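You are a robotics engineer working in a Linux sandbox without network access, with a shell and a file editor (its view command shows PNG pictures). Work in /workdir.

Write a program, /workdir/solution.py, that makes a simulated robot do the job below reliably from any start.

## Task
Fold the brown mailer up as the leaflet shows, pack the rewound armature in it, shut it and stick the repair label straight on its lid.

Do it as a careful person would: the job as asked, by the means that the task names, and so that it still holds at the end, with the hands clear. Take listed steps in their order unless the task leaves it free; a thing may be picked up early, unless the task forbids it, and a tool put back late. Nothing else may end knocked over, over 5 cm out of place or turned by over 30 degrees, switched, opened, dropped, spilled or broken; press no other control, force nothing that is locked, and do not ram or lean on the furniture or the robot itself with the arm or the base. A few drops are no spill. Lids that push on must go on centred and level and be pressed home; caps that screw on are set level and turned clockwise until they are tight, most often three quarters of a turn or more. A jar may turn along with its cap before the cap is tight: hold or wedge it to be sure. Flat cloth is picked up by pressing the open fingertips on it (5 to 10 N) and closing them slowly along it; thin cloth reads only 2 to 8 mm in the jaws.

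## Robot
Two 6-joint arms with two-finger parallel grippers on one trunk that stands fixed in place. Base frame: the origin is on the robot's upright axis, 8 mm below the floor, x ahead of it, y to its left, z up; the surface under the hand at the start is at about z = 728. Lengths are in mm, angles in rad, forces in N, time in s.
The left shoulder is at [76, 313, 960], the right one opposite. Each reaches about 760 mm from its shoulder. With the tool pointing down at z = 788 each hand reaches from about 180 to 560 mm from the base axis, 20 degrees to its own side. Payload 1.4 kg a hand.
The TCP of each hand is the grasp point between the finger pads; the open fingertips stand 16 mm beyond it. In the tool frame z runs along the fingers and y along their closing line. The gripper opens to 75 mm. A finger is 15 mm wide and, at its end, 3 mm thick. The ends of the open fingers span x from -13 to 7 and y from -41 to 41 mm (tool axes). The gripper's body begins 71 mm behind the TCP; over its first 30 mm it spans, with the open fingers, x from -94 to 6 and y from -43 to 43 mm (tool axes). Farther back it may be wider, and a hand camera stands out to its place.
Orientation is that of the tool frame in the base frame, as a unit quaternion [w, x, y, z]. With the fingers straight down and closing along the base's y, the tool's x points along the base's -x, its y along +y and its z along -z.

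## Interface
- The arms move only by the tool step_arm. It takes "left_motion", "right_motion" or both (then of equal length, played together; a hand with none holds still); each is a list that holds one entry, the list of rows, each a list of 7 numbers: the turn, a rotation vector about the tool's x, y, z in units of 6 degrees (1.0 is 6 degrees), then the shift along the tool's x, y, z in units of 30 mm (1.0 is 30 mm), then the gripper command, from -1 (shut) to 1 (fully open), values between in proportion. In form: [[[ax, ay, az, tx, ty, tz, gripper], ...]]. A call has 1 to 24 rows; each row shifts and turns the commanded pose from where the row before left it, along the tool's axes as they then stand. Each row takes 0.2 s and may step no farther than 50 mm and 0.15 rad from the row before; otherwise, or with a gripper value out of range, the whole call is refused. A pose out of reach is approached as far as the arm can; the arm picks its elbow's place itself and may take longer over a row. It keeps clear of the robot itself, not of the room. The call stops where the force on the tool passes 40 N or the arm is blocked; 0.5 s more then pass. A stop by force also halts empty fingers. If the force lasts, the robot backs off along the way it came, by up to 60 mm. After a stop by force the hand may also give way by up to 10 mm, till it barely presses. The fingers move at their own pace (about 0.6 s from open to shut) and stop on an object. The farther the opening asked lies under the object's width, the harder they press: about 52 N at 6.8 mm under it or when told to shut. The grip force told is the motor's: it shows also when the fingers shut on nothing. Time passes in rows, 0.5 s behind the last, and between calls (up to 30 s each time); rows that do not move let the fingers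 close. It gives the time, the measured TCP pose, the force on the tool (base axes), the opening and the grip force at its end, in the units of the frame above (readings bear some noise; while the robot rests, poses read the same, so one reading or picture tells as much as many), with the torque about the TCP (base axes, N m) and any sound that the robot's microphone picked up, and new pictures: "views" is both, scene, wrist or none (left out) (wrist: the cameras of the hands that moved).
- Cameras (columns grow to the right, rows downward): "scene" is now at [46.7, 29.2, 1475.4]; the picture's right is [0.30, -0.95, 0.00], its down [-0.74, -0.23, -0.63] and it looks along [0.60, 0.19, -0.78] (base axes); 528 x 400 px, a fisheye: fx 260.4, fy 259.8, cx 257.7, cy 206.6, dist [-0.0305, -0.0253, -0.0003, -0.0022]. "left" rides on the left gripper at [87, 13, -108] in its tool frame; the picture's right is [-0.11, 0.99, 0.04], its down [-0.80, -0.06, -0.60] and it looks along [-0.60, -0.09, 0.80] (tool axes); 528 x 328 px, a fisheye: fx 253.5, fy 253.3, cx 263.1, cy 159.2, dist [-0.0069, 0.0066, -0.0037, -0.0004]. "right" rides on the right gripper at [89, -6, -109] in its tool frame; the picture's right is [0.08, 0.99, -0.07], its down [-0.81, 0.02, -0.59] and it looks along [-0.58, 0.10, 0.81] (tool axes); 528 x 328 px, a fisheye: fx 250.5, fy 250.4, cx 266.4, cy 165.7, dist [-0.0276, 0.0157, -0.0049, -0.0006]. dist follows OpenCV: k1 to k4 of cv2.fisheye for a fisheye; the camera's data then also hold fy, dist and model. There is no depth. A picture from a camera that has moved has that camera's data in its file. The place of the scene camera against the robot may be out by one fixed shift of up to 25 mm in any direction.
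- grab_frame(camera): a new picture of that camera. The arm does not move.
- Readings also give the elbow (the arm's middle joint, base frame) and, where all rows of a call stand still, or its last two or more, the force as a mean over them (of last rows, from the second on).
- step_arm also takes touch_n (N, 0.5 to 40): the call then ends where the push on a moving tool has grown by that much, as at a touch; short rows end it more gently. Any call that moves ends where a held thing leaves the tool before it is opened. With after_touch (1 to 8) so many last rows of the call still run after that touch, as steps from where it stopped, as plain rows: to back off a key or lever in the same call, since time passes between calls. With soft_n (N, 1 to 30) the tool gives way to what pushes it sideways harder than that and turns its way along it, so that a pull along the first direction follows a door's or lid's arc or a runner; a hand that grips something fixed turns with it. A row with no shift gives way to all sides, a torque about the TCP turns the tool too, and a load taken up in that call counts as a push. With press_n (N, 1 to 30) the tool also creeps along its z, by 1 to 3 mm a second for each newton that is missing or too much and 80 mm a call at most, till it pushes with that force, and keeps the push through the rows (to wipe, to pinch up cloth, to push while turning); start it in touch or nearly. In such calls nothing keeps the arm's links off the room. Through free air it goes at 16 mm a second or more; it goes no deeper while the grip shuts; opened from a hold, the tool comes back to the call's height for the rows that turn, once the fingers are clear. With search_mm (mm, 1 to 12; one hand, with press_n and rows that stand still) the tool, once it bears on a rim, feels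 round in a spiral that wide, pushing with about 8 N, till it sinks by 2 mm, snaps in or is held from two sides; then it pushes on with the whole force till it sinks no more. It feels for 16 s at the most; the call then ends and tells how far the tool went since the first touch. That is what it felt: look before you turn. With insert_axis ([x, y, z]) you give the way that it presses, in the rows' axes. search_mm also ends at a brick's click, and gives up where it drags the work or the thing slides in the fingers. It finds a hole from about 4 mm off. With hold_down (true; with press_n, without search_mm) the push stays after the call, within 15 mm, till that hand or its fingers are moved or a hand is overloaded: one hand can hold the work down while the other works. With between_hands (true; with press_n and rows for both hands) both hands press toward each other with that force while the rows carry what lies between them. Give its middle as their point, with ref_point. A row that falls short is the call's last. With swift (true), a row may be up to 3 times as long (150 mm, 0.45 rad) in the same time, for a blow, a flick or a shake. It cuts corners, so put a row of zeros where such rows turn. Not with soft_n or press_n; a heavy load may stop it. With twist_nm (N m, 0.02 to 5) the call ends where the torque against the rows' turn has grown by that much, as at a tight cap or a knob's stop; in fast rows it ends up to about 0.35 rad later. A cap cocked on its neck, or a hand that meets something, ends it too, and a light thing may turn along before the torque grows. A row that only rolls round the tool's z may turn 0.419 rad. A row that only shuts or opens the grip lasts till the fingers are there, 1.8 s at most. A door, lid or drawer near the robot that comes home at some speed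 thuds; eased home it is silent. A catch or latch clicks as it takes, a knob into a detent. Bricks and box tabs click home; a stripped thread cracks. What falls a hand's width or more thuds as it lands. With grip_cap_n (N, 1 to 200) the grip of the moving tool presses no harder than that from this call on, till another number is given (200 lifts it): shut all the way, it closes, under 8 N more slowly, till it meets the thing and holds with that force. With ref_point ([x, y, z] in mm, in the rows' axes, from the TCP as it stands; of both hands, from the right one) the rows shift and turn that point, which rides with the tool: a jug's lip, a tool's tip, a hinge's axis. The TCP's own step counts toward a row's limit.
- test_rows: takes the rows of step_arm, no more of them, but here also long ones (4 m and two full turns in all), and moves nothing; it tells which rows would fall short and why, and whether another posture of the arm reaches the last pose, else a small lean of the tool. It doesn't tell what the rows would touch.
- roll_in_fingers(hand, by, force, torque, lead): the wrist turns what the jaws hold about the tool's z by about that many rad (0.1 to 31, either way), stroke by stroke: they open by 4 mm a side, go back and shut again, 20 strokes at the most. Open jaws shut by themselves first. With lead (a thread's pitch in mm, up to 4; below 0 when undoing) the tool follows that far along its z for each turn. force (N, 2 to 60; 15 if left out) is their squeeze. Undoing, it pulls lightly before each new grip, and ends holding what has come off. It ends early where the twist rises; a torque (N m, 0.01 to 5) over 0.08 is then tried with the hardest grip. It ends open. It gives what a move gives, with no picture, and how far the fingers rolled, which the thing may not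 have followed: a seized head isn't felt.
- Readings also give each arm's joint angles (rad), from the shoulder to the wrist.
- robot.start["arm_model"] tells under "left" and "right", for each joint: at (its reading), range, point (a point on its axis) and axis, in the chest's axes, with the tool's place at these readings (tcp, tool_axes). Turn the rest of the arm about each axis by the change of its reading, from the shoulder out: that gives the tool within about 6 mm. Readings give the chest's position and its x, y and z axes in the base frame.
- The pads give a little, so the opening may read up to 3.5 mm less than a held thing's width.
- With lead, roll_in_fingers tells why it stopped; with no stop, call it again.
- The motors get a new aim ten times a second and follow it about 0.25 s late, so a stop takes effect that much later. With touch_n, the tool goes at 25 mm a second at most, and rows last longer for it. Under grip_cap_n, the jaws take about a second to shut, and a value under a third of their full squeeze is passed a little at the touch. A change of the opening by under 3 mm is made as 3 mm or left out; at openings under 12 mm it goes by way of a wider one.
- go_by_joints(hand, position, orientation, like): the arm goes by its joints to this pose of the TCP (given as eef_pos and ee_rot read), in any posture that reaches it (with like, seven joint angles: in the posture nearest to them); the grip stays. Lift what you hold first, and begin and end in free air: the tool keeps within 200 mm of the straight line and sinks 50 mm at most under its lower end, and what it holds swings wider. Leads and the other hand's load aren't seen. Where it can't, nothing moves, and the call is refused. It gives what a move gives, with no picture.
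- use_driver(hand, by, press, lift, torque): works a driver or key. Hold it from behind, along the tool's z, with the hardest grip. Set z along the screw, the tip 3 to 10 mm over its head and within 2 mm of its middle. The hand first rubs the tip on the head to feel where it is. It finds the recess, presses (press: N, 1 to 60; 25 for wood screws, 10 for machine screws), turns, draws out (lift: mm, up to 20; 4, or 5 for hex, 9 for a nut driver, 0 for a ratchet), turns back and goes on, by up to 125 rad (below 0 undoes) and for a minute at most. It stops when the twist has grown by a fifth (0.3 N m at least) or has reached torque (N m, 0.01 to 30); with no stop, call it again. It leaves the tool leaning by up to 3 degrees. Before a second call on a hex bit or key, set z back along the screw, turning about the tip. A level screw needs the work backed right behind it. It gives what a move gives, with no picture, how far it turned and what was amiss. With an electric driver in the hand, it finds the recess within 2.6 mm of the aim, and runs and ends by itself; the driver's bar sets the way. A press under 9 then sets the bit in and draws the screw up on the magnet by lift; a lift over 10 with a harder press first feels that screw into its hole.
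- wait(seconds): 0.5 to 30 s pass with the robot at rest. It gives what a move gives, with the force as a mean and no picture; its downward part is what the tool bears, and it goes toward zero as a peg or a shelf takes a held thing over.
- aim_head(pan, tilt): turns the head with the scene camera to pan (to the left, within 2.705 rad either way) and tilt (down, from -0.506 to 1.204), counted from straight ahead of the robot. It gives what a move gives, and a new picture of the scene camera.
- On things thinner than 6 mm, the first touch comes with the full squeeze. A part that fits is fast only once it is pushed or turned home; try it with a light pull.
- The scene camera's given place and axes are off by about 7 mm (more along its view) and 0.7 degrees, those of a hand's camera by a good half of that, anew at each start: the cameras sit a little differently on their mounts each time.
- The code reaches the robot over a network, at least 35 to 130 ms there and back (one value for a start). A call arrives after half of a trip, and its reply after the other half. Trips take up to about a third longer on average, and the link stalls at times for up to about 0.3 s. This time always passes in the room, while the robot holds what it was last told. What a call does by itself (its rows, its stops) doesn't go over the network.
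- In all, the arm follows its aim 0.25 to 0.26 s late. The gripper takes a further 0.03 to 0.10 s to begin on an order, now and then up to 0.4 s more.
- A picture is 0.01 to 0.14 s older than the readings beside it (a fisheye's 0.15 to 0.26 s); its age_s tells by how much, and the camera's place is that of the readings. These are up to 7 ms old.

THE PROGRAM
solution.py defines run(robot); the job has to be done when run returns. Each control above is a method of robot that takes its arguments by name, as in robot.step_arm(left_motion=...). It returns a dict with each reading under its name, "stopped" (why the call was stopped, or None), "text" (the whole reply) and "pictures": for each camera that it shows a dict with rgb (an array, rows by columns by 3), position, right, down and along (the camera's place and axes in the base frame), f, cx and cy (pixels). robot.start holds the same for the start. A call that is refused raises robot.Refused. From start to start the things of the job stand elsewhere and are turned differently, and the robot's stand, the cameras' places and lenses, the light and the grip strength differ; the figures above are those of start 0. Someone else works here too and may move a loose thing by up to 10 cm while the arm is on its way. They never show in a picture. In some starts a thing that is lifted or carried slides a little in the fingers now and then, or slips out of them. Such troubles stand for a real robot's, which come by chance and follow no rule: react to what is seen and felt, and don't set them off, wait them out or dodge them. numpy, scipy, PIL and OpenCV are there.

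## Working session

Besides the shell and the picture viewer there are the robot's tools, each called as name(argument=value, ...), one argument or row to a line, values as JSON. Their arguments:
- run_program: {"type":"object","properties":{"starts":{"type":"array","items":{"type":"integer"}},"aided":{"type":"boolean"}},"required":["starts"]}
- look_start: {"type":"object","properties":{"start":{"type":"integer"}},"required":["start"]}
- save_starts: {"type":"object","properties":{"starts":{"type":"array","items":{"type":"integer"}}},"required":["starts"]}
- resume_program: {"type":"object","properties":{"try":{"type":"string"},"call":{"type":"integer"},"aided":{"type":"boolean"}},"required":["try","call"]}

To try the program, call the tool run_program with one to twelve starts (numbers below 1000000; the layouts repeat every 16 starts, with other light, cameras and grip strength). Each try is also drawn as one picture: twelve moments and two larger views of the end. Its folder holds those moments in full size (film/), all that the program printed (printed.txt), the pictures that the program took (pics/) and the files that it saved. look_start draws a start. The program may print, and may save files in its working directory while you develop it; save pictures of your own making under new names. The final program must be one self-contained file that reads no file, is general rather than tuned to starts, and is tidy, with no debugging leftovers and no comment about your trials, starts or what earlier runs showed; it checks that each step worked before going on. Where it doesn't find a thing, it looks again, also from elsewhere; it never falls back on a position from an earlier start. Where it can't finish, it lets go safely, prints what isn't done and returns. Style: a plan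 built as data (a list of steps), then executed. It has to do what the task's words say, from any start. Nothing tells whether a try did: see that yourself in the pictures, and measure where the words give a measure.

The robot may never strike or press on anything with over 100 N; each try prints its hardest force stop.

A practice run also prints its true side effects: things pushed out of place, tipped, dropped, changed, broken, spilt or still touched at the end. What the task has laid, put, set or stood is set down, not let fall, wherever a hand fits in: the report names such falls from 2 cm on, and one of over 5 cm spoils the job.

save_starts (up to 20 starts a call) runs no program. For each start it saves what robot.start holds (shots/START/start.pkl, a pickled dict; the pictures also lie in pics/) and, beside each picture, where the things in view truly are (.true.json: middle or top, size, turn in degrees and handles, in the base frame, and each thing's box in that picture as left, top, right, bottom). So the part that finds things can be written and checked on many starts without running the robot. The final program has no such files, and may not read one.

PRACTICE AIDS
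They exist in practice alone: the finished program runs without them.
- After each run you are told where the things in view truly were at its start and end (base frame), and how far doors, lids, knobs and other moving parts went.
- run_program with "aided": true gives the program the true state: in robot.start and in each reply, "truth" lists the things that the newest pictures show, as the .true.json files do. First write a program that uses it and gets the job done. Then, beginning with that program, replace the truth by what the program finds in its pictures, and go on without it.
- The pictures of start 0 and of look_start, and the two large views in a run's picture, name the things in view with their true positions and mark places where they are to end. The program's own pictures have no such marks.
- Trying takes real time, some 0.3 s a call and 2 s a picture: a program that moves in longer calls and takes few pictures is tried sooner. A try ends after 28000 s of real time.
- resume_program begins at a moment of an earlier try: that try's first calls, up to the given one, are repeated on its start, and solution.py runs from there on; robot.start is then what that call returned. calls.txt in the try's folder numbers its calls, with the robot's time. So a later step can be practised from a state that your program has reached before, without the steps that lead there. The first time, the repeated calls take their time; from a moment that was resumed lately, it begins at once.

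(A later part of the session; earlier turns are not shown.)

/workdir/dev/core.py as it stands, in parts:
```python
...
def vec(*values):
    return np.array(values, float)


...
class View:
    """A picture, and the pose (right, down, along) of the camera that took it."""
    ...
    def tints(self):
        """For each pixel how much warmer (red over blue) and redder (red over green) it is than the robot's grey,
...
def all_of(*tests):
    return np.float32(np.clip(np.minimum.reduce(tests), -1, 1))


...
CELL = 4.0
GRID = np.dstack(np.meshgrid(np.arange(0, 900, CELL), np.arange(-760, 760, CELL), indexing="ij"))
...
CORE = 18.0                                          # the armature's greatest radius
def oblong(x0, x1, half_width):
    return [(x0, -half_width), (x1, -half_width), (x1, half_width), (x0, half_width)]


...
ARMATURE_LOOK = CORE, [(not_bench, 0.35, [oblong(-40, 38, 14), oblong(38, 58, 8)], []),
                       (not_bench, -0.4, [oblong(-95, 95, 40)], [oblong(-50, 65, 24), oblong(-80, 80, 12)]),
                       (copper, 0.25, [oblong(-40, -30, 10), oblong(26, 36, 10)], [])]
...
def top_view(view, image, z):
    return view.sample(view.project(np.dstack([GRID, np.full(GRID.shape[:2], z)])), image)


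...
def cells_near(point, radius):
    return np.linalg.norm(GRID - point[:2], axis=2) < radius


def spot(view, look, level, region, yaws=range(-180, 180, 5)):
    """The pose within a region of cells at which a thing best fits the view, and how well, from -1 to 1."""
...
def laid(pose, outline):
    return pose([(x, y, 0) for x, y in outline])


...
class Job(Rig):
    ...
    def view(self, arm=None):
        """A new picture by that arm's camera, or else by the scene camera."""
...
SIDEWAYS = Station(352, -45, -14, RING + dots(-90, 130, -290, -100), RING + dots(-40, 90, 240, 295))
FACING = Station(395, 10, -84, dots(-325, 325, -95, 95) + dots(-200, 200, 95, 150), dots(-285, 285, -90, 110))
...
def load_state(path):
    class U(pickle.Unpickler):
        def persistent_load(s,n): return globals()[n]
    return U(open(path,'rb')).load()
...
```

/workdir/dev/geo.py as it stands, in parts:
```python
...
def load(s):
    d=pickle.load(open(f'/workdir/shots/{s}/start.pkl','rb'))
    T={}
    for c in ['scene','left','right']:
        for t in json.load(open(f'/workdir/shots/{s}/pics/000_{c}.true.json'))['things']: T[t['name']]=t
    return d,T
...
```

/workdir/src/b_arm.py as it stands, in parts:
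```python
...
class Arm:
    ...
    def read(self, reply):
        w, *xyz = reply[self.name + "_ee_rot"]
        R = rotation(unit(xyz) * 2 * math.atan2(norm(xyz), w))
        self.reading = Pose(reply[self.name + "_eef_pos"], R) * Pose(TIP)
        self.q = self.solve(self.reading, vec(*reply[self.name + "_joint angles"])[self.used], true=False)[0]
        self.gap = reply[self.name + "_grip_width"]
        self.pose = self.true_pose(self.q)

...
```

run_program(
  starts=[16,21],
  aided=true,
)

```text
start 16: the program ran to its end; ended at 73 s after 46 calls; force stops 0; side effects: none; picture: runs/077_start16/film.png
truly, at the start (base frame, mm): brown mailer middle [391.0, 82.0, 729.0], turned 83.0 degrees; rewound armature middle [510.0, 301.0, 746.0], turned -170.0 degrees; brown mailer inside top [387.0, 83.0, 731.0], turned 83.0 degrees; repair label middle [393.0, -305.0, 803.0], turned -73.0 degrees; brown mailer left back ear middle [302.0, -22.0, 729.0], turned to 0.0 degrees (shut 90.0, open 0.0); brown mailer left lid wing middle [228.0, -6.0, 729.0], turned to 0.0 degrees (shut 90.0, open 0.0); brown mailer left wall top middle [370.0, -77.0, 729.0], turned to -0.0 degrees (shut 90.0, open 0.0); brown mailer left inner wall middle [366.0, -109.0, 729.0], turned to -0.0 degrees (shut 90.0, open 0.0); brown mailer left outer wall middle [374.0, -44.0, 729.0], turned to -0.0 degrees (shut 90.0, open 0.0); brown mailer back wall middle [315.0, 92.0, 729.0], turned to -0.0 degrees (shut 90.0, open 0.0); brown mailer lid middle [241.0, 102.0, 729.0], turned to -0.0 degrees (shut 90.0, open 0.0); brown mailer left front ear middle [450.0, -41.0, 729.0], turned to -0.0 degrees (shut 90.0, open 0.0); brown mailer tuck flap middle [171.0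, 111.0, 729.0], turned to -0.0 degrees (shut 90.0, open 0.0); label feeder middle [441.0, -290.0, 765.0], turned -73.0 degrees; brown mailer front wall middle [466.0, 73.0, 729.0], turned to -0.0 degrees (shut 90.0, open 0.0); brown mailer right lid wing middle [256.0, 209.0, 729.0], turned to 0.0 degrees (shut 90.0, open 0.0)
truly, at the end (base frame, mm): brown mailer middle [391.0, 82.0, 729.0], turned 83.0 degrees; rewound armature middle [510.0, 301.0, 746.0], turned -170.0 degrees; brown mailer inside top [387.0, 83.0, 731.0], turned 83.0 degrees; repair label middle [393.0, -305.0, 803.0], turned -73.0 degrees; label feeder middle [441.0, -290.0, 765.0], turned -73.0 degrees; brown mailer right inner wall middle [415.0, 274.0, 729.0], turned to -0.0 degrees (shut 90.0, open 0.0); brown mailer right wall top middle [411.0, 242.0, 729.0], turned to -0.0 degrees (shut 90.0, open 0.0); brown mailer right back ear middle [331.0, 206.0, 729.0], turned to 0.0 degrees (shut 90.0, open 0.0); brown mailer right lid wing middle [256.0, 209.0, 729.0], turned to 0.0 degrees (shut 90.0, open 0.0); brown mailer right outer wall middle [407.0, 209.0, 729.0], turned to -0.0 degrees (shut 90.0, open 0.0); brown mailer right front ear middle [479.0, 187.0, 729.0], turned to -0.0 degrees (shut 90.0, open 0.0); brown mailer left inner wall middle [366.0, -109.0, 729.0], turned to -0.0 degrees (shut 90.0, open 0.0); brown mailer back wall middle [315.0, 92.0, 729.0], turned to -0.0 degrees (shut 90.0, open 0.0); brown mailer lid middle [241.0, 102.0, 729.0], turned to -0.0 degrees (shut 90.0, open 0.0); brown mailer left wall top middle [370.0, -77.0, 729.0], turned to -0.0 degrees (shut 90.0, open 0.0); brown mailer tuck flap middle [171.0, 111.0, 729.0], turned to -0.0 degrees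 (shut 90.0, open 0.0)
truly, parts that move: brown mailer left back ear turns from 90 (shut) to 0 (open) degrees: 0 at the start, 0 to 0 on the way, 0 at the end; brown mailer left lid wing turns from 90 (shut) to 0 (open) degrees: 0 at the start, 0 to 0 on the way, 0 at the end; brown mailer left wall top turns from 90 (shut) to 0 (open) degrees: -0 at the start, -0 to -0 on the way, -0 at the end; brown mailer left inner wall turns from 90 (shut) to 0 (open) degrees: -0 at the start, -0 to -0 on the way, -0 at the end; brown mailer left outer wall turns from 90 (shut) to 0 (open) degrees: -0 at the start, -0 to -0 on the way, -0 at the end; brown mailer back wall turns from 90 (shut) to 0 (open) degrees: -0 at the start, -0 to -0 on the way, -0 at the end; brown mailer lid turns from 90 (shut) to 0 (open) degrees: -0 at the start, -0 to -0 on the way, -0 at the end; brown mailer left front ear turns from 90 (shut) to 0 (open) degrees: -0 at the start, -0 to -0 on the way, -0 at the end

start 21: the program ran to its end; ended at 95 s after 58 calls; force stops 0; side effects: none; picture: runs/077_start21/film.png
truly, at the start (base frame, mm): brown mailer middle [292.0, -140.0, 723.0], turned 114.0 degrees; rewound armature middle [335.0, 195.0, 740.0], turned 60.0 degrees; brown mailer inside top [289.0, -142.0, 725.0], turned 114.0 degrees; repair label middle [468.0, -492.0, 797.0], turned -56.0 degrees; brown mailer right outer wall middle [241.0, -23.0, 723.0], turned to -0.0 degrees (shut 90.0, open 0.0); brown mailer right wall top middle [228.0, 7.0, 723.0], turned to -0.0 degrees (shut 90.0, open 0.0); brown mailer right front ear middle [314.0, -5.0, 723.0], turned to -0.0 degrees (shut 90.0, open 0.0); brown mailer right inner wall middle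 [215.0, 36.0, 723.0], turned to 0.0 degrees (shut 90.0, open 0.0); brown mailer right back ear middle [178.0, -65.0, 723.0], turned to 0.0 degrees (shut 90.0, open 0.0); brown mailer front wall middle [362.0, -110.0, 723.0], turned to -0.0 degrees (shut 90.0, open 0.0); brown mailer back wall middle [223.0, -171.0, 723.0], turned to -0.0 degrees (shut 90.0, open 0.0); brown mailer lid middle [154.0, -201.0, 723.0], turned to -0.0 degrees (shut 90.0, open 0.0); brown mailer left front ear middle [407.0, -216.0, 723.0], turned to -0.0 degrees (shut 90.0, open 0.0); brown mailer left lid wing middle [198.0, -300.0, 723.0], turned to 0.0 degrees (shut 90.0, open 0.0); brown mailer left outer wall middle [344.0, -258.0, 723.0], turned to -0.0 degrees (shut 90.0, open 0.0); brown mailer left back ear middle [270.0, -276.0, 723.0], turned to 0.0 degrees (shut 90.0, open 0.0)
truly, at the end (base frame, mm): brown mailer middle [292.0, -140.0, 723.0], turned 114.0 degrees; rewound armature middle [363.0, 353.0, 740.0], turned 0.0 degrees; brown mailer inside top [289.0, -142.0, 725.0], turned 114.0 degrees; repair label middle [468.0, -492.0, 797.0], turned -56.0 degrees; brown mailer left inner wall middle [370.0, -317.0, 723.0], turned to -0.0 degrees (shut 90.0, open 0.0); brown mailer left wall top middle [357.0, -288.0, 723.0], turned to -0.0 degrees (shut 90.0, open 0.0); brown mailer left back ear middle [270.0, -276.0, 723.0], turned to 0.0 degrees (shut 90.0, open 0.0); brown mailer left outer wall middle [344.0, -258.0, 723.0], turned to -0.0 degrees (shut 90.0, open 0.0); brown mailer left lid wing middle [198.0, -300.0, 723.0], turned to 0.0 degrees (shut 90.0, open 0.0); brown mailer left front ear middle [407.0, -216.0, 723.0], turned to -0.0 degrees (shut 90.0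, open 0.0); brown mailer back wall middle [223.0, -171.0, 723.0], turned to -0.0 degrees (shut 90.0, open 0.0); label feeder middle [510.0, -464.0, 759.0], turned -56.0 degrees; brown mailer lid middle [154.0, -201.0, 723.0], turned to -0.0 degrees (shut 90.0, open 0.0); brown mailer front wall middle [362.0, -110.0, 723.0], turned to -0.0 degrees (shut 90.0, open 0.0); brown mailer tuck flap middle [90.0, -229.0, 723.0], turned to -0.0 degrees (shut 90.0, open 0.0); brown mailer right back ear middle [178.0, -65.0, 723.0], turned to 0.0 degrees (shut 90.0, open 0.0)
truly, parts that move: brown mailer right outer wall turns from 90 (shut) to 0 (open) degrees: -0 at the start, -0 to -0 on the way, -0 at the end; brown mailer right wall top turns from 90 (shut) to 0 (open) degrees: -0 at the start, -0 to -0 on the way, -0 at the end; brown mailer right front ear turns from 90 (shut) to 0 (open) degrees: -0 at the start, -0 to -0 on the way, -0 at the end; brown mailer right inner wall turns from 90 (shut) to 0 (open) degrees: 0 at the start, 0 to 0 on the way, 0 at the end; brown mailer right back ear turns from 90 (shut) to 0 (open) degrees: 0 at the start, 0 to 0 on the way, 0 at the end; brown mailer front wall turns from 90 (shut) to 0 (open) degrees: -0 at the start, -0 to -0 on the way, -0 at the end; brown mailer back wall turns from 90 (shut) to 0 (open) degrees: -0 at the start, -0 to -0 on the way, -0 at the end; brown mailer lid turns from 90 (shut) to 0 (open) degrees: -0 at the start, -0 to -0 on the way, -0 at the end
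```

```bash
cd /workdir && cat > last.sh <<'E'
#!/bin/bash
# last.sh [n]: out.txt of the latest run (all its starts)
N=${1:-$(ls /workdir/runs | tail -1 | cut -c1-3)}
for d in /workdir/runs/${N}_*; do echo "== $(basename $d)"; cat $d/out.txt; done
E
./last.sh
```

```text
== 077_start16
survey [0.83, 0.82, 0.96]
#5 0:wake box (391, 82, 83, 0) err [20.1 4.9 7.4] -0.3
calib [56, 53, 47, 50, 50, 46, 46, 52] 1.8
#25 1:learn_roughly box (391, 82, 83, 0) err [0.8 -4.1 3.6] 0.4
survey [0.8, 0.78, 0.96]
places [372. 115. 723.9] [395. 10. 723.9]
#28 2:clear_way box (391, 82, 83, 0) err [-0. -2.8 3.6] 0.6
drag [388.3 82.4 723.9] 82.4
STOPPED None ['left hand out of reach, approached as far as the arm can: row 12 (row 12: the arm would meet the other arm; short by 8.0 mm and 0.0 rad)']
lay the blank sideways: an arm was stopped on its way
unreached right [367.9 5.2 923.7] [43.1 49.3 42.2 85.7 91.8 29.8] 1.2 0.1
drag [388.4 82.7 723.9] 82.3
STOPPED None ['left hand out of reach, approached as far as the arm can: row 9 (row 9: the arm would meet the other arm; short by 7.0 mm and 0.0 rad)']
lay the blank sideways: an arm was stopped on its way
drag [388.3 82.4 723.9] 82.2
STOPPED None ['left hand out of reach, approached as far as the arm can: row 9 (row 9: the arm would meet the other arm; short by 8.0 mm and 0.0 rad)']
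lay the blank sideways: an arm was stopped on its way
#46 3:turn_sideways box (391, 82, 83, 0) err [-0.1 -2.8 3.6] 0.8
cpu 6.6
== 077_start21
survey [0.53, 0.89, 0.91]
#5 0:wake box (292, -140, 114, 0) err [11.8 5.4 1.5] 0.6
unreached left [366.6 -89.8 894.9] [45.8 58.2 34.4 80. 83.3 44.4] 0.8 0.1
calib [42, 46, 38, 42, 35, 49, 37, 35] 1.1
#25 1:learn_roughly box (292, -140, 114, 0) err [4.2 10. -5.4] 0.9
survey [0.56, 0.87, 0.9]
places [352. -45. 726.9] [395. 10. 726.9]
aside [370. 360. 726.9] 0.0 56.4
armature [344. 200. 726.9] 55.0 0.7
#40 2:clear_way box (292, -140, 114, 0) err [2.9 8. -5.4] 0.6
drag [300.8 -139.7 726.9] 113.6
STOPPED stopped in row 12 (left hand): the arm was blocked (arm near the other arm); the commanded pose is now the measured one []
lay the blank sideways: an arm was stopped on its way
drag [303.1 -142.8 726.9] 113.8
STOPPED None ['left hand out of reach, approached as far as the arm can: row 11 (row 11: the arm would meet the other arm; short by 14.0 mm and 0.0 rad)']
lay the blank sideways: an arm was stopped on its way
drag [304.3 -142.8 726.9] 114.0
STOPPED None ['left hand out of reach, approached as far as the arm can: row 11 (row 11: the arm would meet the other arm; short by 11.0 mm and 0.0 rad)', 'right hand out of reach, approached as far as the arm can: row 11 (row 11: the arm would meet the other arm; short by 8.0 mm and 0.0 rad)']
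lay the blank sideways: an arm was stopped on its way
unreached left [290.2 -62. 927. ] [53.8 46.1 49. 85.7 90.4 37.2] 3.0 0.3
#58 3:turn_sideways box (292, -140, 114, 0) err [7.5 10.1 -5.4] 0.0
cpu 7.6
```

```bash
cd /workdir && cat > dev/showmap.py <<'E'
import sys,glob; sys.path.insert(0,'/workdir/dev')
from core import *
ims=[]
for d in sorted(glob.glob(f'/workdir/runs/{sys.argv[1]}_*')):
    try: job,n=load_state(d+'/state3.pkl')
    except Exception: continue
    f=open(d+'/log.pkl','rb'); L=[pickle.load(f) for _ in range(n)]
    i=max(i for i,l in enumerate(L) if l[0]=='aim_head'); v=View(L[i+1][2]['pictures']['scene']); v.pose=job.head*v.told; b=job.bench
    im=top_view(v,v.rgb,job.level)[...,::-1].copy(); im[b.support==0]//=2; im[b.clearance==0,2]=255
    for P,c in ((laid(job.sideways,SIDEWAYS.room),(255,255,0)),(laid(job.facing,FACING.room),(0,255,255))):
        for p in (P[:,:2]-GRID[0,0])/CELL: im[int(p[0]),int(p[1])]=c
    ims.append(im[::-1,::-1])
while len(ims)%4: ims.append(0*ims[0])
cv2.imwrite('/workdir/tmp/m.png',np.vstack([np.hstack(ims[i:i+4]) for i in range(0,len(ims),4)]))
E
python3 dev/showmap.py 077
```

```text
Traceback (most recent call last):
  File "/workdir/dev/showmap.py", line 8, in <module>
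    i=max(i for i,l in enumerate(L) if l[0]=='aim_head'); v=View(L[i+1][2]['pictures']['scene']); v.pose=job.head*v.told; b=job.bench
                                                                 ~^^^^^
IndexError: list index out of range
```

View /workdir/tmp/m.png

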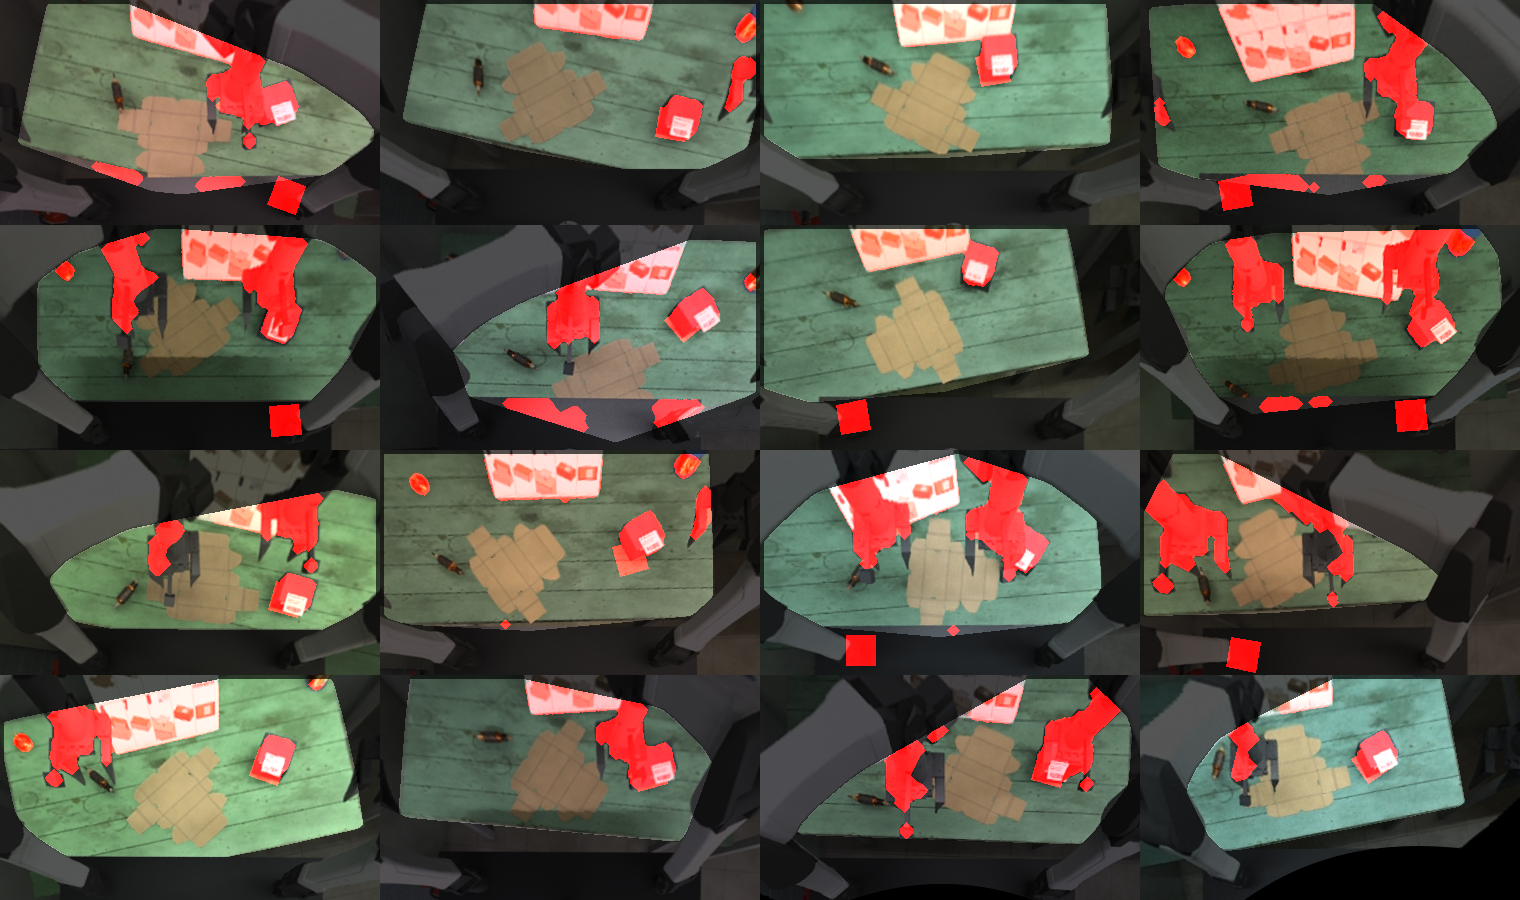

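```bash
cd /workdir && sed -i 's/for _ in range(n)\]/for _ in range(n+1)]/; s/while len(ims)%4: ims.append(0\*ims\[0\])/while len(ims)>4 and len(ims)%4: ims.append(0*ims[0])/' dev/showmap.py && python3 dev/showmap.py 077
```

```text
(no output)
```

View /workdir/tmp/m.png

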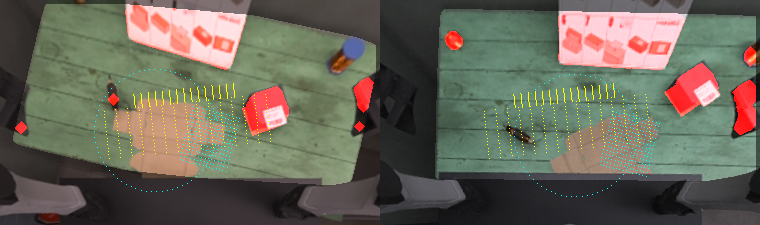

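```bash
cd /workdir && cat > dev/evarm.py <<'E'
import sys,time; sys.path.insert(0,'/workdir/dev')
from core import *
import geo
def dark(view): return all_of((-0.45-view.tints[2])/0.2)
def warmer(view):
    warm, red, _ = view.tints
    return all_of((warm - 0.3) / 0.3, (red - 0.08) / 0.2)
ring=[oblong(-95, 95, 36)], [oblong(-50, 45, 23), oblong(45,66,17), oblong(-80, 80, 11)]
LK={'old':ARMATURE_LOOK,
'a':(CORE,[(not_bench,.15,[oblong(-40,38,13),oblong(38,58,7)],[]),(not_bench,-.4,*ring),(dark,.25,[oblong(-24,20,10),oblong(43,56,5)],[]),(warmer,.2,[oblong(-40,-31,9),oblong(27,36,9)],[])]),
'b':(CORE,[(not_bench,.1,[oblong(-40,38,13),oblong(38,58,7)],[]),(not_bench,-.4,*ring),(dark,.2,[oblong(-24,20,10),oblong(43,56,5)],[]),(copper,-.1,[oblong(-18,14,10)],[]),(warmer,.2,[oblong(-40,-31,9),oblong(27,36,9)],[])])}
for name,look in LK.items():
  O=[]
  for s in range(32):
    d,T=geo.load(s); v=View(d['pictures']['scene']); near=cells_near(vec(*T['rewound armature']['centre']),70); base=(GRID[...,0]>190)
    O.append((spot(v,look,720,near,range(-180,180,10))[1],spot(v,look,720,base&~cells_near(vec(*T['rewound armature']['centre']),130),range(-180,180,10))[1]))
  O=100*np.array(O); print(name,np.sort(O[:,0]).round().astype(int),np.sort(O[:,1])[-8:].round().astype(int))
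E
python3 dev/evarm.py
```

```text
old [ 8 54 61 62 63 65 68 68 71 71 72 74 77 77 77 79 81 83 85 86 86 90 90 90 91 91 92 93 93 94 95 97] [71 72 72 75 76 76 79 85]
a [24 62 64 66 68 70 74 75 79 81 82 82 84 86 88 89 89 91 91 92 94 94 94 94 94 95 95 96 96 96 96 96] [57 57 58 60 63 63 63 66]
b [24 61 63 65 65 67 72 73 73 77 78 78 82 85 85 86 86 86 88 88 90 91 92 92 92 93 93 94 95 95 95 96] [45 47 47 48 49 50 50 52]
```

```bash
cd /workdir && ls runs/062_start7; for r in 062 063; do f=$(ls runs/${r}_start7/*.py 2>/dev/null | head -1); [ -n "$f" ] && python3 - "$f" $r <<'E'
import sys,re
s=open(sys.argv[1]).read()
for n in (['run'] if sys.argv[2]=='062' else ['wing','run']):
    m=[x for x in re.findall(r'^def %s\(.*?(?=^\S)'%n,s,re.S|re.M) if '_run(' not in x]; print(m[-1])
E
done; for r in 060 063 065; do cat runs/${r}_start7/out.txt | grep -v '^[lr] \[' | cut -c1-90; done
```

```text
calls.txt
film
film.png
log.pkl
out.txt
pics
printed.txt
solution.py
def run(robot):
    rig=resume(robot,'y2'); L,R=rig.arms
    drop_lid(rig,R,1); park(rig,L,R); upd(rig)
    pack(rig,vec(213,337,741),52,15); mark(rig,'y3')
    grip_tuck(rig,R,1); wing(rig,L,R,-1); drop_tuck(rig,R,1,90); upd(rig)
    grip_tuck(rig,L,-1); wing(rig,R,L,1)
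    A=fold_tuck(rig,L,R,-1); mark(rig,'y4')
    shut(rig,L,-1,A); mark(rig,'y6')

def wing(rig,a,h,s,B=90,hold=3):
    U=UP(rig,B); H=side_hand(s,90,48,0); held=h.aim
    def W(w,M=0,r=36,off=2,dz=0,gap=None):
        n=vec(s*sin(w),cos(w),0); p=vec(s*WING_X,BACK_Y,108+dz)+r*vec(s*cos(w),-sin(w),0)+off*n
        if gap is None: gap=max(0,BACK_Y+3-p[1])
        return Aim(U*Pose(p+Y*gap/2+s*X*5,H),U.R@(-n*M/r),gap)
    def go(P,v=80):
        A=[W(*p) for p in P]
        rig.move({a:A,h:[held._replace(force=-.7*u.force-4*Z,torque=-.7*np.cross(u.pose.p-held.pose.p,u.force)*Z) for u in A]},v); note(where(rig,a),a.gap); return upd(rig)
    rig.move({a:[W(-10,0,120,2,50),W(-15,0,60),W(-15,0,36)]})
    go([(0,0,36,5),(15,120,36,5),(30,80,36,4),(60,70),(90,80),(120,100),(150,140)])
    rig.move({a:[W(120),W(90),W(70),W(40,0,90,2,40)],h:held}); return upd(rig,'free')

def run(robot):
    rig=resume(robot,'y3'); L,R=rig.arms
    grip_tuck(rig,R,1); wing(rig,L,R,-1); drop_tuck(rig,R,1,90); upd(rig)
    grip_tuck(rig,L,-1); wing(rig,R,L,1)
    A=fold_tuck(rig,L,R,-1); mark(rig,'y4')
    shut(rig,L,-1,A); mark(rig,'y6')

#216 tilt B=81 F=86 Lbe=85 Lfe=97 box=(397, 6, 730, -83, 3)
#221 B=88 Rbe=84 Ri=9 Ro=25 Rt=10 box=(398, 10, 725, -83, 1) lid=3
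#226 Rbe=89 Rfe=93 Ri=58 Ro=90 Rt=98
MARK low1 227
#232 Rfe=89 Ri=106 Rt=74 box=(396, 10, 725, -83, 0)
#236 F=88 Ri=99 Rt=81 heard: click
#240 Ri=97 lid=1
#250 off Rt=94
#256 free Ri=84 box=(397, 8, 724, -84, 0)
#266 B=90 Rw=3 box=(399, 10, 725, -84, 1)
#270 Rw=1 box=(399, 12, 725, -84, 0)
#274 tilt box=(396, 12, 736, -84, 7) lid=-1
#279 Li=8 Lo=27 Lt=8 box=(396, 10, 725, -85, 1) lid=1
#284 Lbe=89 Lfe=94 Li=57 Lo=90 Lt=98 box=(398, 10, 725, -85, 0)
MARK low-1 285
#290 Lfe=89 Li=105 Lt=74
#294 Li=98 Lt=81 heard: click
#298 
#308 off Lt=94 box=(400, 12, 725, -87, 0)
MARK y2 308
#313 Li=85 Lw=50 box=(395, 12, 725, -86, 0)
#317 Lw=135 box=(393, 12, 725, -86, 0)
#321 Lw=172 box=(395, 12, 725, -87, 0)
6.8
#325 
#330 free Lw=99
#349 B=90 Lfe=89 Li=85 Lo=89 Lt=94 Ri=84 Ro=89 Rt=94 box=(396, 12, 724, -89, 0)
#354 F=89 Lw=172
#358 free Lw=89
#363 
#373 Lbe=89
#378 Rw=172
#382 free Rw=88 box=(394, 12, 725, -90, 0)
#387 box=(397, 13, 724, -90, 0) lid=2 tuck=54
unreached left [440.4 38. 875.2] [25.2 38.3 147.7 -85.7 52.9 -87.6] 2.9 0.2
#391 B=88 box=(400, 14, 725, -92, 1) lid=0 tuck=79
#396 B=91 Rfe=89 lid=29 tuck=42
#402 free lid=14 tuck=44
#406 
MARK y4 406
#412 lid=42 tuck=62
#416 box=(414, 11, 724, -101, 0) lid=53 tuck=65
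#420 box=(450, -4, 724, -116, 0) lid=57 tuck=62
#424 box=(486, -31, 724, -134, 0) tuck=60
MARK y5 424
#428 lid=84 tuck=44
#432 tuck=40
unreached left [476.1 13.3 799.4] [29.7 68.9 34.4 83.1 63.6 -106.3] 1.4 0.2
#437 free box=(488, -33, 724, -134, 0) lid=64 tuck=43
unreached left [480.2 9.3 793. ] [29.9 69.6 34.4 81.3 63.6 -105.8] 2.3 0.3
#441 lid=86 tuck=33
unreached left [480.2 9.3 810.4] [29.9 67.6 34.4 82.5 63.6 -105.6] 3.1 0.3
#445 free lid=52 tuck=35
#449 
MARK y6 449
#409 B=91 F=89 Li=85 Lo=89 Lt=94 Lw=89 Ro=89 Rt=94 Rw=88 box=(399, 15, 724, -93, 0) lid=14
#415 Lbe=89 Ri=84 lid=24 tuck=71
#419 B=89 tuck=107
#423 B=91 Lfe=89 lid=58
#427 box=(401, 15, 724, -93, 0) lid=74 tuck=101
MARK y5 427
#431 lid=80 tuck=98
#435 lid=91 tuck=88
#440 free 
#444 
#448 free 
#452 
MARK y6 452
```

```bash
cd /workdir && for r in 032 037 038 059; do cat runs/${r}_start7/out.txt | cut -c1-90 | grep -v '^[lr] \[' | tr '\n' ';'; echo; done;  head -4 runs/032_start7/out.txt
```

```text
[25.2 -100.2 -0.1] r [25.2 -90.4 1.8] F[-0. 10.4 -3.2] l [24.3 70. 0.3] F[0.2 -5.2 -15. ];[24.5 -83.6 70.8] r [24.5 -73.7 72.5] F[0.4 9.3 -1.1];#38 ([348.0, -46.0, 744.0], -15.0, 24) B=24 F=8 Lo=2 Ro=2;#42 free ([347.0, -51.0, 727.0], -15.0, 4) B=3;MARK x1 42;#47 ([347.0, -51.0, 727.0], -15.0, 4) B=3;#50 ([349.0, -44.0, 749.0], -15.0, 31) B=30 F=5 Lo=2 Ro=2;#53 ([349.0, -44.0, 749.0], -15.0, 31) B=30 F=5 Lo=2 Ro=2;#59 ([347.0, -52.0, 724.0], -15.0, 0) B=21 F=38;#63 ([347.0, -52.0, 724.0], -14.0, 0) B=21 F=98;MARK x2 63;
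#72 ([348.0, -52.0, 724.0], -14.0, 0) B=21 F=47;#77 ([348.0, -52.0, 724.0], -14.0, 0) B=21 F=134;#81 ([348.0, -52.0, 724.0], -14.0, 0) B=21 F=139 Lfe=-9 Rfe=-9;#86 ([348.0, -52.0, 724.0], -14.0, 0) B=21 F=142 Lfe=-13 Rfe=-13;#90 ([348.0, -53.0, 724.0], -14.0, 0) B=117 F=145 Lfe=-19 Rfe=-19 lid=1 tuck=1;#94 ([348.0, -53.0, 724.0], -14.0, 0) B=134 F=145 Lfe=-20 lid=1 tuck=1;#99 ([348.0, -53.0, 724.0], -14.0, 0) B=135 F=86 Lbe=-1 Lfe=-7 Rbe=-1 Rfe=-7 lid=1 tuck=1;#103 ([348.0, -53.0, 724.0], -14.0, 0) B=137 F=86 Lbe=-3 Lfe=-7 Rbe=-3 Rfe=-7 lid=1 tuck=1;#107 ([348.0, -53.0, 724.0], -14.0, 0) B=140 F=86 Lbe=-7 Lfe=-7 Rbe=-7 Rfe=-7 lid=1 tuck=1;#111 ([348.0, -53.0, 724.0], -14.0, 0) B=142 F=86 Lbe=-12 Lfe=-7 Rbe=-12 Rfe=-7 lid=1 tuck;#115 ([348.0, -53.0, 724.0], -14.0, 0) B=144 F=86 Lbe=-17 Lfe=-7 Rbe=-17 Rfe=-7 lid=1 tuck;#119 ([340.0, -63.0, 724.0], -15.0, 0) B=85 F=86 Lbe=-6 Lfe=-7 Rbe=-6 Rfe=-7 tuck=1;MARK x3 119;#126 ([340.0, -63.0, 724.0], -15.0, 0) B=85 F=86 Lfe=-7 Rbe=-6 Rfe=-7 tuck=1;#130 ([340.0, -64.0, 725.0], -16.0, 0) B=84 F=85 Lbe=-6 Lfe=-7 Rbe=-6 tuck=1;#134 ([375.0, -20.0, 725.0], -79.0, 0) B=81 F=84 Lbe=-6 Lfe=-7 Rbe=-6 tuck=1;#140 ([375.0, -20.0, 724.0], -79.0, 0) F=84 Rbe=-6 Rfe=-7 tuck=1;MARK x4 140;STOPPED None ["left hand out of reach, approached as far as the arm can: row 8 (row 8: the;CRASH Trouble('an arm was stopped on its way') [('run', 734), ('turn_box', 703), ('ear', 6;
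#126 ([340.0, -63.0, 724.0], -15.0, 0) B=85 F=86 Lbe=-6 Lfe=-7 Rbe=-6 Rfe=-7 tuck=1;#130 ([340.0, -64.0, 725.0], -16.0, 0) B=84 F=85 Lbe=-6 Lfe=-7 Rbe=-6 tuck=1;#134 ([397.0, 6.0, 725.0], -83.0, 0) B=82 F=84 Lbe=-6 Lfe=-7 Rbe=-6 tuck=1;#140 ([397.0, 6.0, 724.0], -83.0, 0) B=82 F=84 Rbe=-6 Rfe=-4 tuck=1;MARK x4 140;#148 ([397.0, 6.0, 724.0], -83.0, 0) B=82 F=78 Lbe=-6 Lfe=165 Rbe=-6 Rfe=-4;#153 ([397.0, 6.0, 724.0], -83.0, 0) B=82 F=78 Lbe=-6 Lfe=97 Rbe=-6 Rfe=-4;#158 ([398.0, 6.0, 724.0], -83.0, 0) B=71 F=78 Lbe=146 Lfe=97 Rbe=-6 Rfe=-4;#163 ([398.0, 6.0, 724.0], -83.0, 0) B=71 F=78 Lbe=85 Lfe=97 Rbe=-6 Rfe=-4;#172 ([399.0, 6.0, 724.0], -83.0, 0) B=71 F=78 Lbe=85 Lfe=97 Rbe=-6 Rfe=171;#177 ([399.0, 6.0, 724.0], -83.0, 0) B=71 F=78 Lbe=85 Lfe=97 Rbe=-6 Rfe=100;#182 ([399.0, 6.0, 724.0], -83.0, 0) B=72 F=78 Lbe=85 Lfe=97 Rbe=144 Rfe=100;#187 ([399.0, 6.0, 724.0], -83.0, 0) B=72 F=78 Lbe=85 Lfe=97 Rbe=84 Rfe=100;MARK x5 187;#193 ([399.0, 7.0, 724.0], -83.0, 0) B=72 F=78 Lbe=85 Lfe=97 Rbe=84 Rfe=100;#197 ([399.0, 7.0, 724.0], -83.0, 0) B=72 F=78 Lbe=85 Lfe=97 Rbe=84 Rfe=100;#203 ([399.0, 7.0, 724.0], -83.0, 0) B=72 F=78 Lbe=85 Lfe=97 Rbe=84 Rfe=100;MARK x6 203;#207 ([399.0, 7.0, 724.0], -83.0, 0) B=72 F=78 Lbe=85 Lfe=97 Rbe=84 Rfe=100;#211 ([399.0, 6.0, 724.0], -83.0, 0) B=72 F=78 Lbe=85 Lfe=97 Rbe=84 Rfe=100;#215 ([399.0, 6.0, 724.0], -83.0, 0) B=72 F=78 Lbe=85 Lfe=97 Rbe=84 Rfe=100;#219 ([399.0, 6.0, 724.0], -83.0, 0) B=72 F=78 Lbe=85 Lfe=97 Rbe=84 Rfe=100;#223 ([399.0, 6.0, 724.0], -83.0, 0) B=72 F=78 Lbe=85 Lfe=97 Rbe=84 Rfe=100;#227 ([399.0, 6.0, 724.0], -83.0, 0) B=72 F=78 Lbe=85 Lfe=97 Rbe=84 Rfe=92;#231 ([399.0, 6.0, 724.0], -83.0, 0) B=72 F=78 Lbe=85 Lfe=97 Rbe=84 Rfe=88;#235 ([399.0, 6.0, 724.0], -83.0, 0) B=72 F=78 Lbe=85 Lfe=97 Rbe=84 Rfe=88;
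#192 nudge B=72 F=93 Lbe=85 Lfe=97 Rbe=84 Rfe=100 box=(399, 6, 724, -83, 0);#196 free F=86;#200 ;#208 box=(399, 5, 727, -83, 2);#212 B=90 box=(399, 5, 725, -83, 0);MARK y1 212;#216 tilt B=81 box=(397, 6, 730, -83, 3);#221 B=89 Ri=8 Ro=25 Rt=9 box=(397, 10, 725, -83, 0);#225 Rbe=90 Ri=12 Ro=90 Rt=56;#229 Rfe=96 Ri=39 Rt=97;#233 Rfe=91 Ri=61;MARK low1 233;STOPPED stopped in row 3 (right hand): the held thing left the tool; the commanded pose is;#238 Rfe=89 Ri=105 Rt=70;#242 ;#246 ;#250 ;#254 ;#258 ;#262 ;MARK y2 262;
[25.2 -100.2 -0.1] r [25.2 -90.4 1.8] F[-0. 10.4 -3.2] l [24.3 70. 0.3] F[0.2 -5.2 -15. ]
[24.5 -83.6 70.8] r [24.5 -73.7 72.5] F[0.4 9.3 -1.1]
#38 ([348.0, -46.0, 744.0], -15.0, 24) B=24 F=8 Lo=2 Ro=2
#42 free ([347.0, -51.0, 727.0], -15.0, 4) B=3
```

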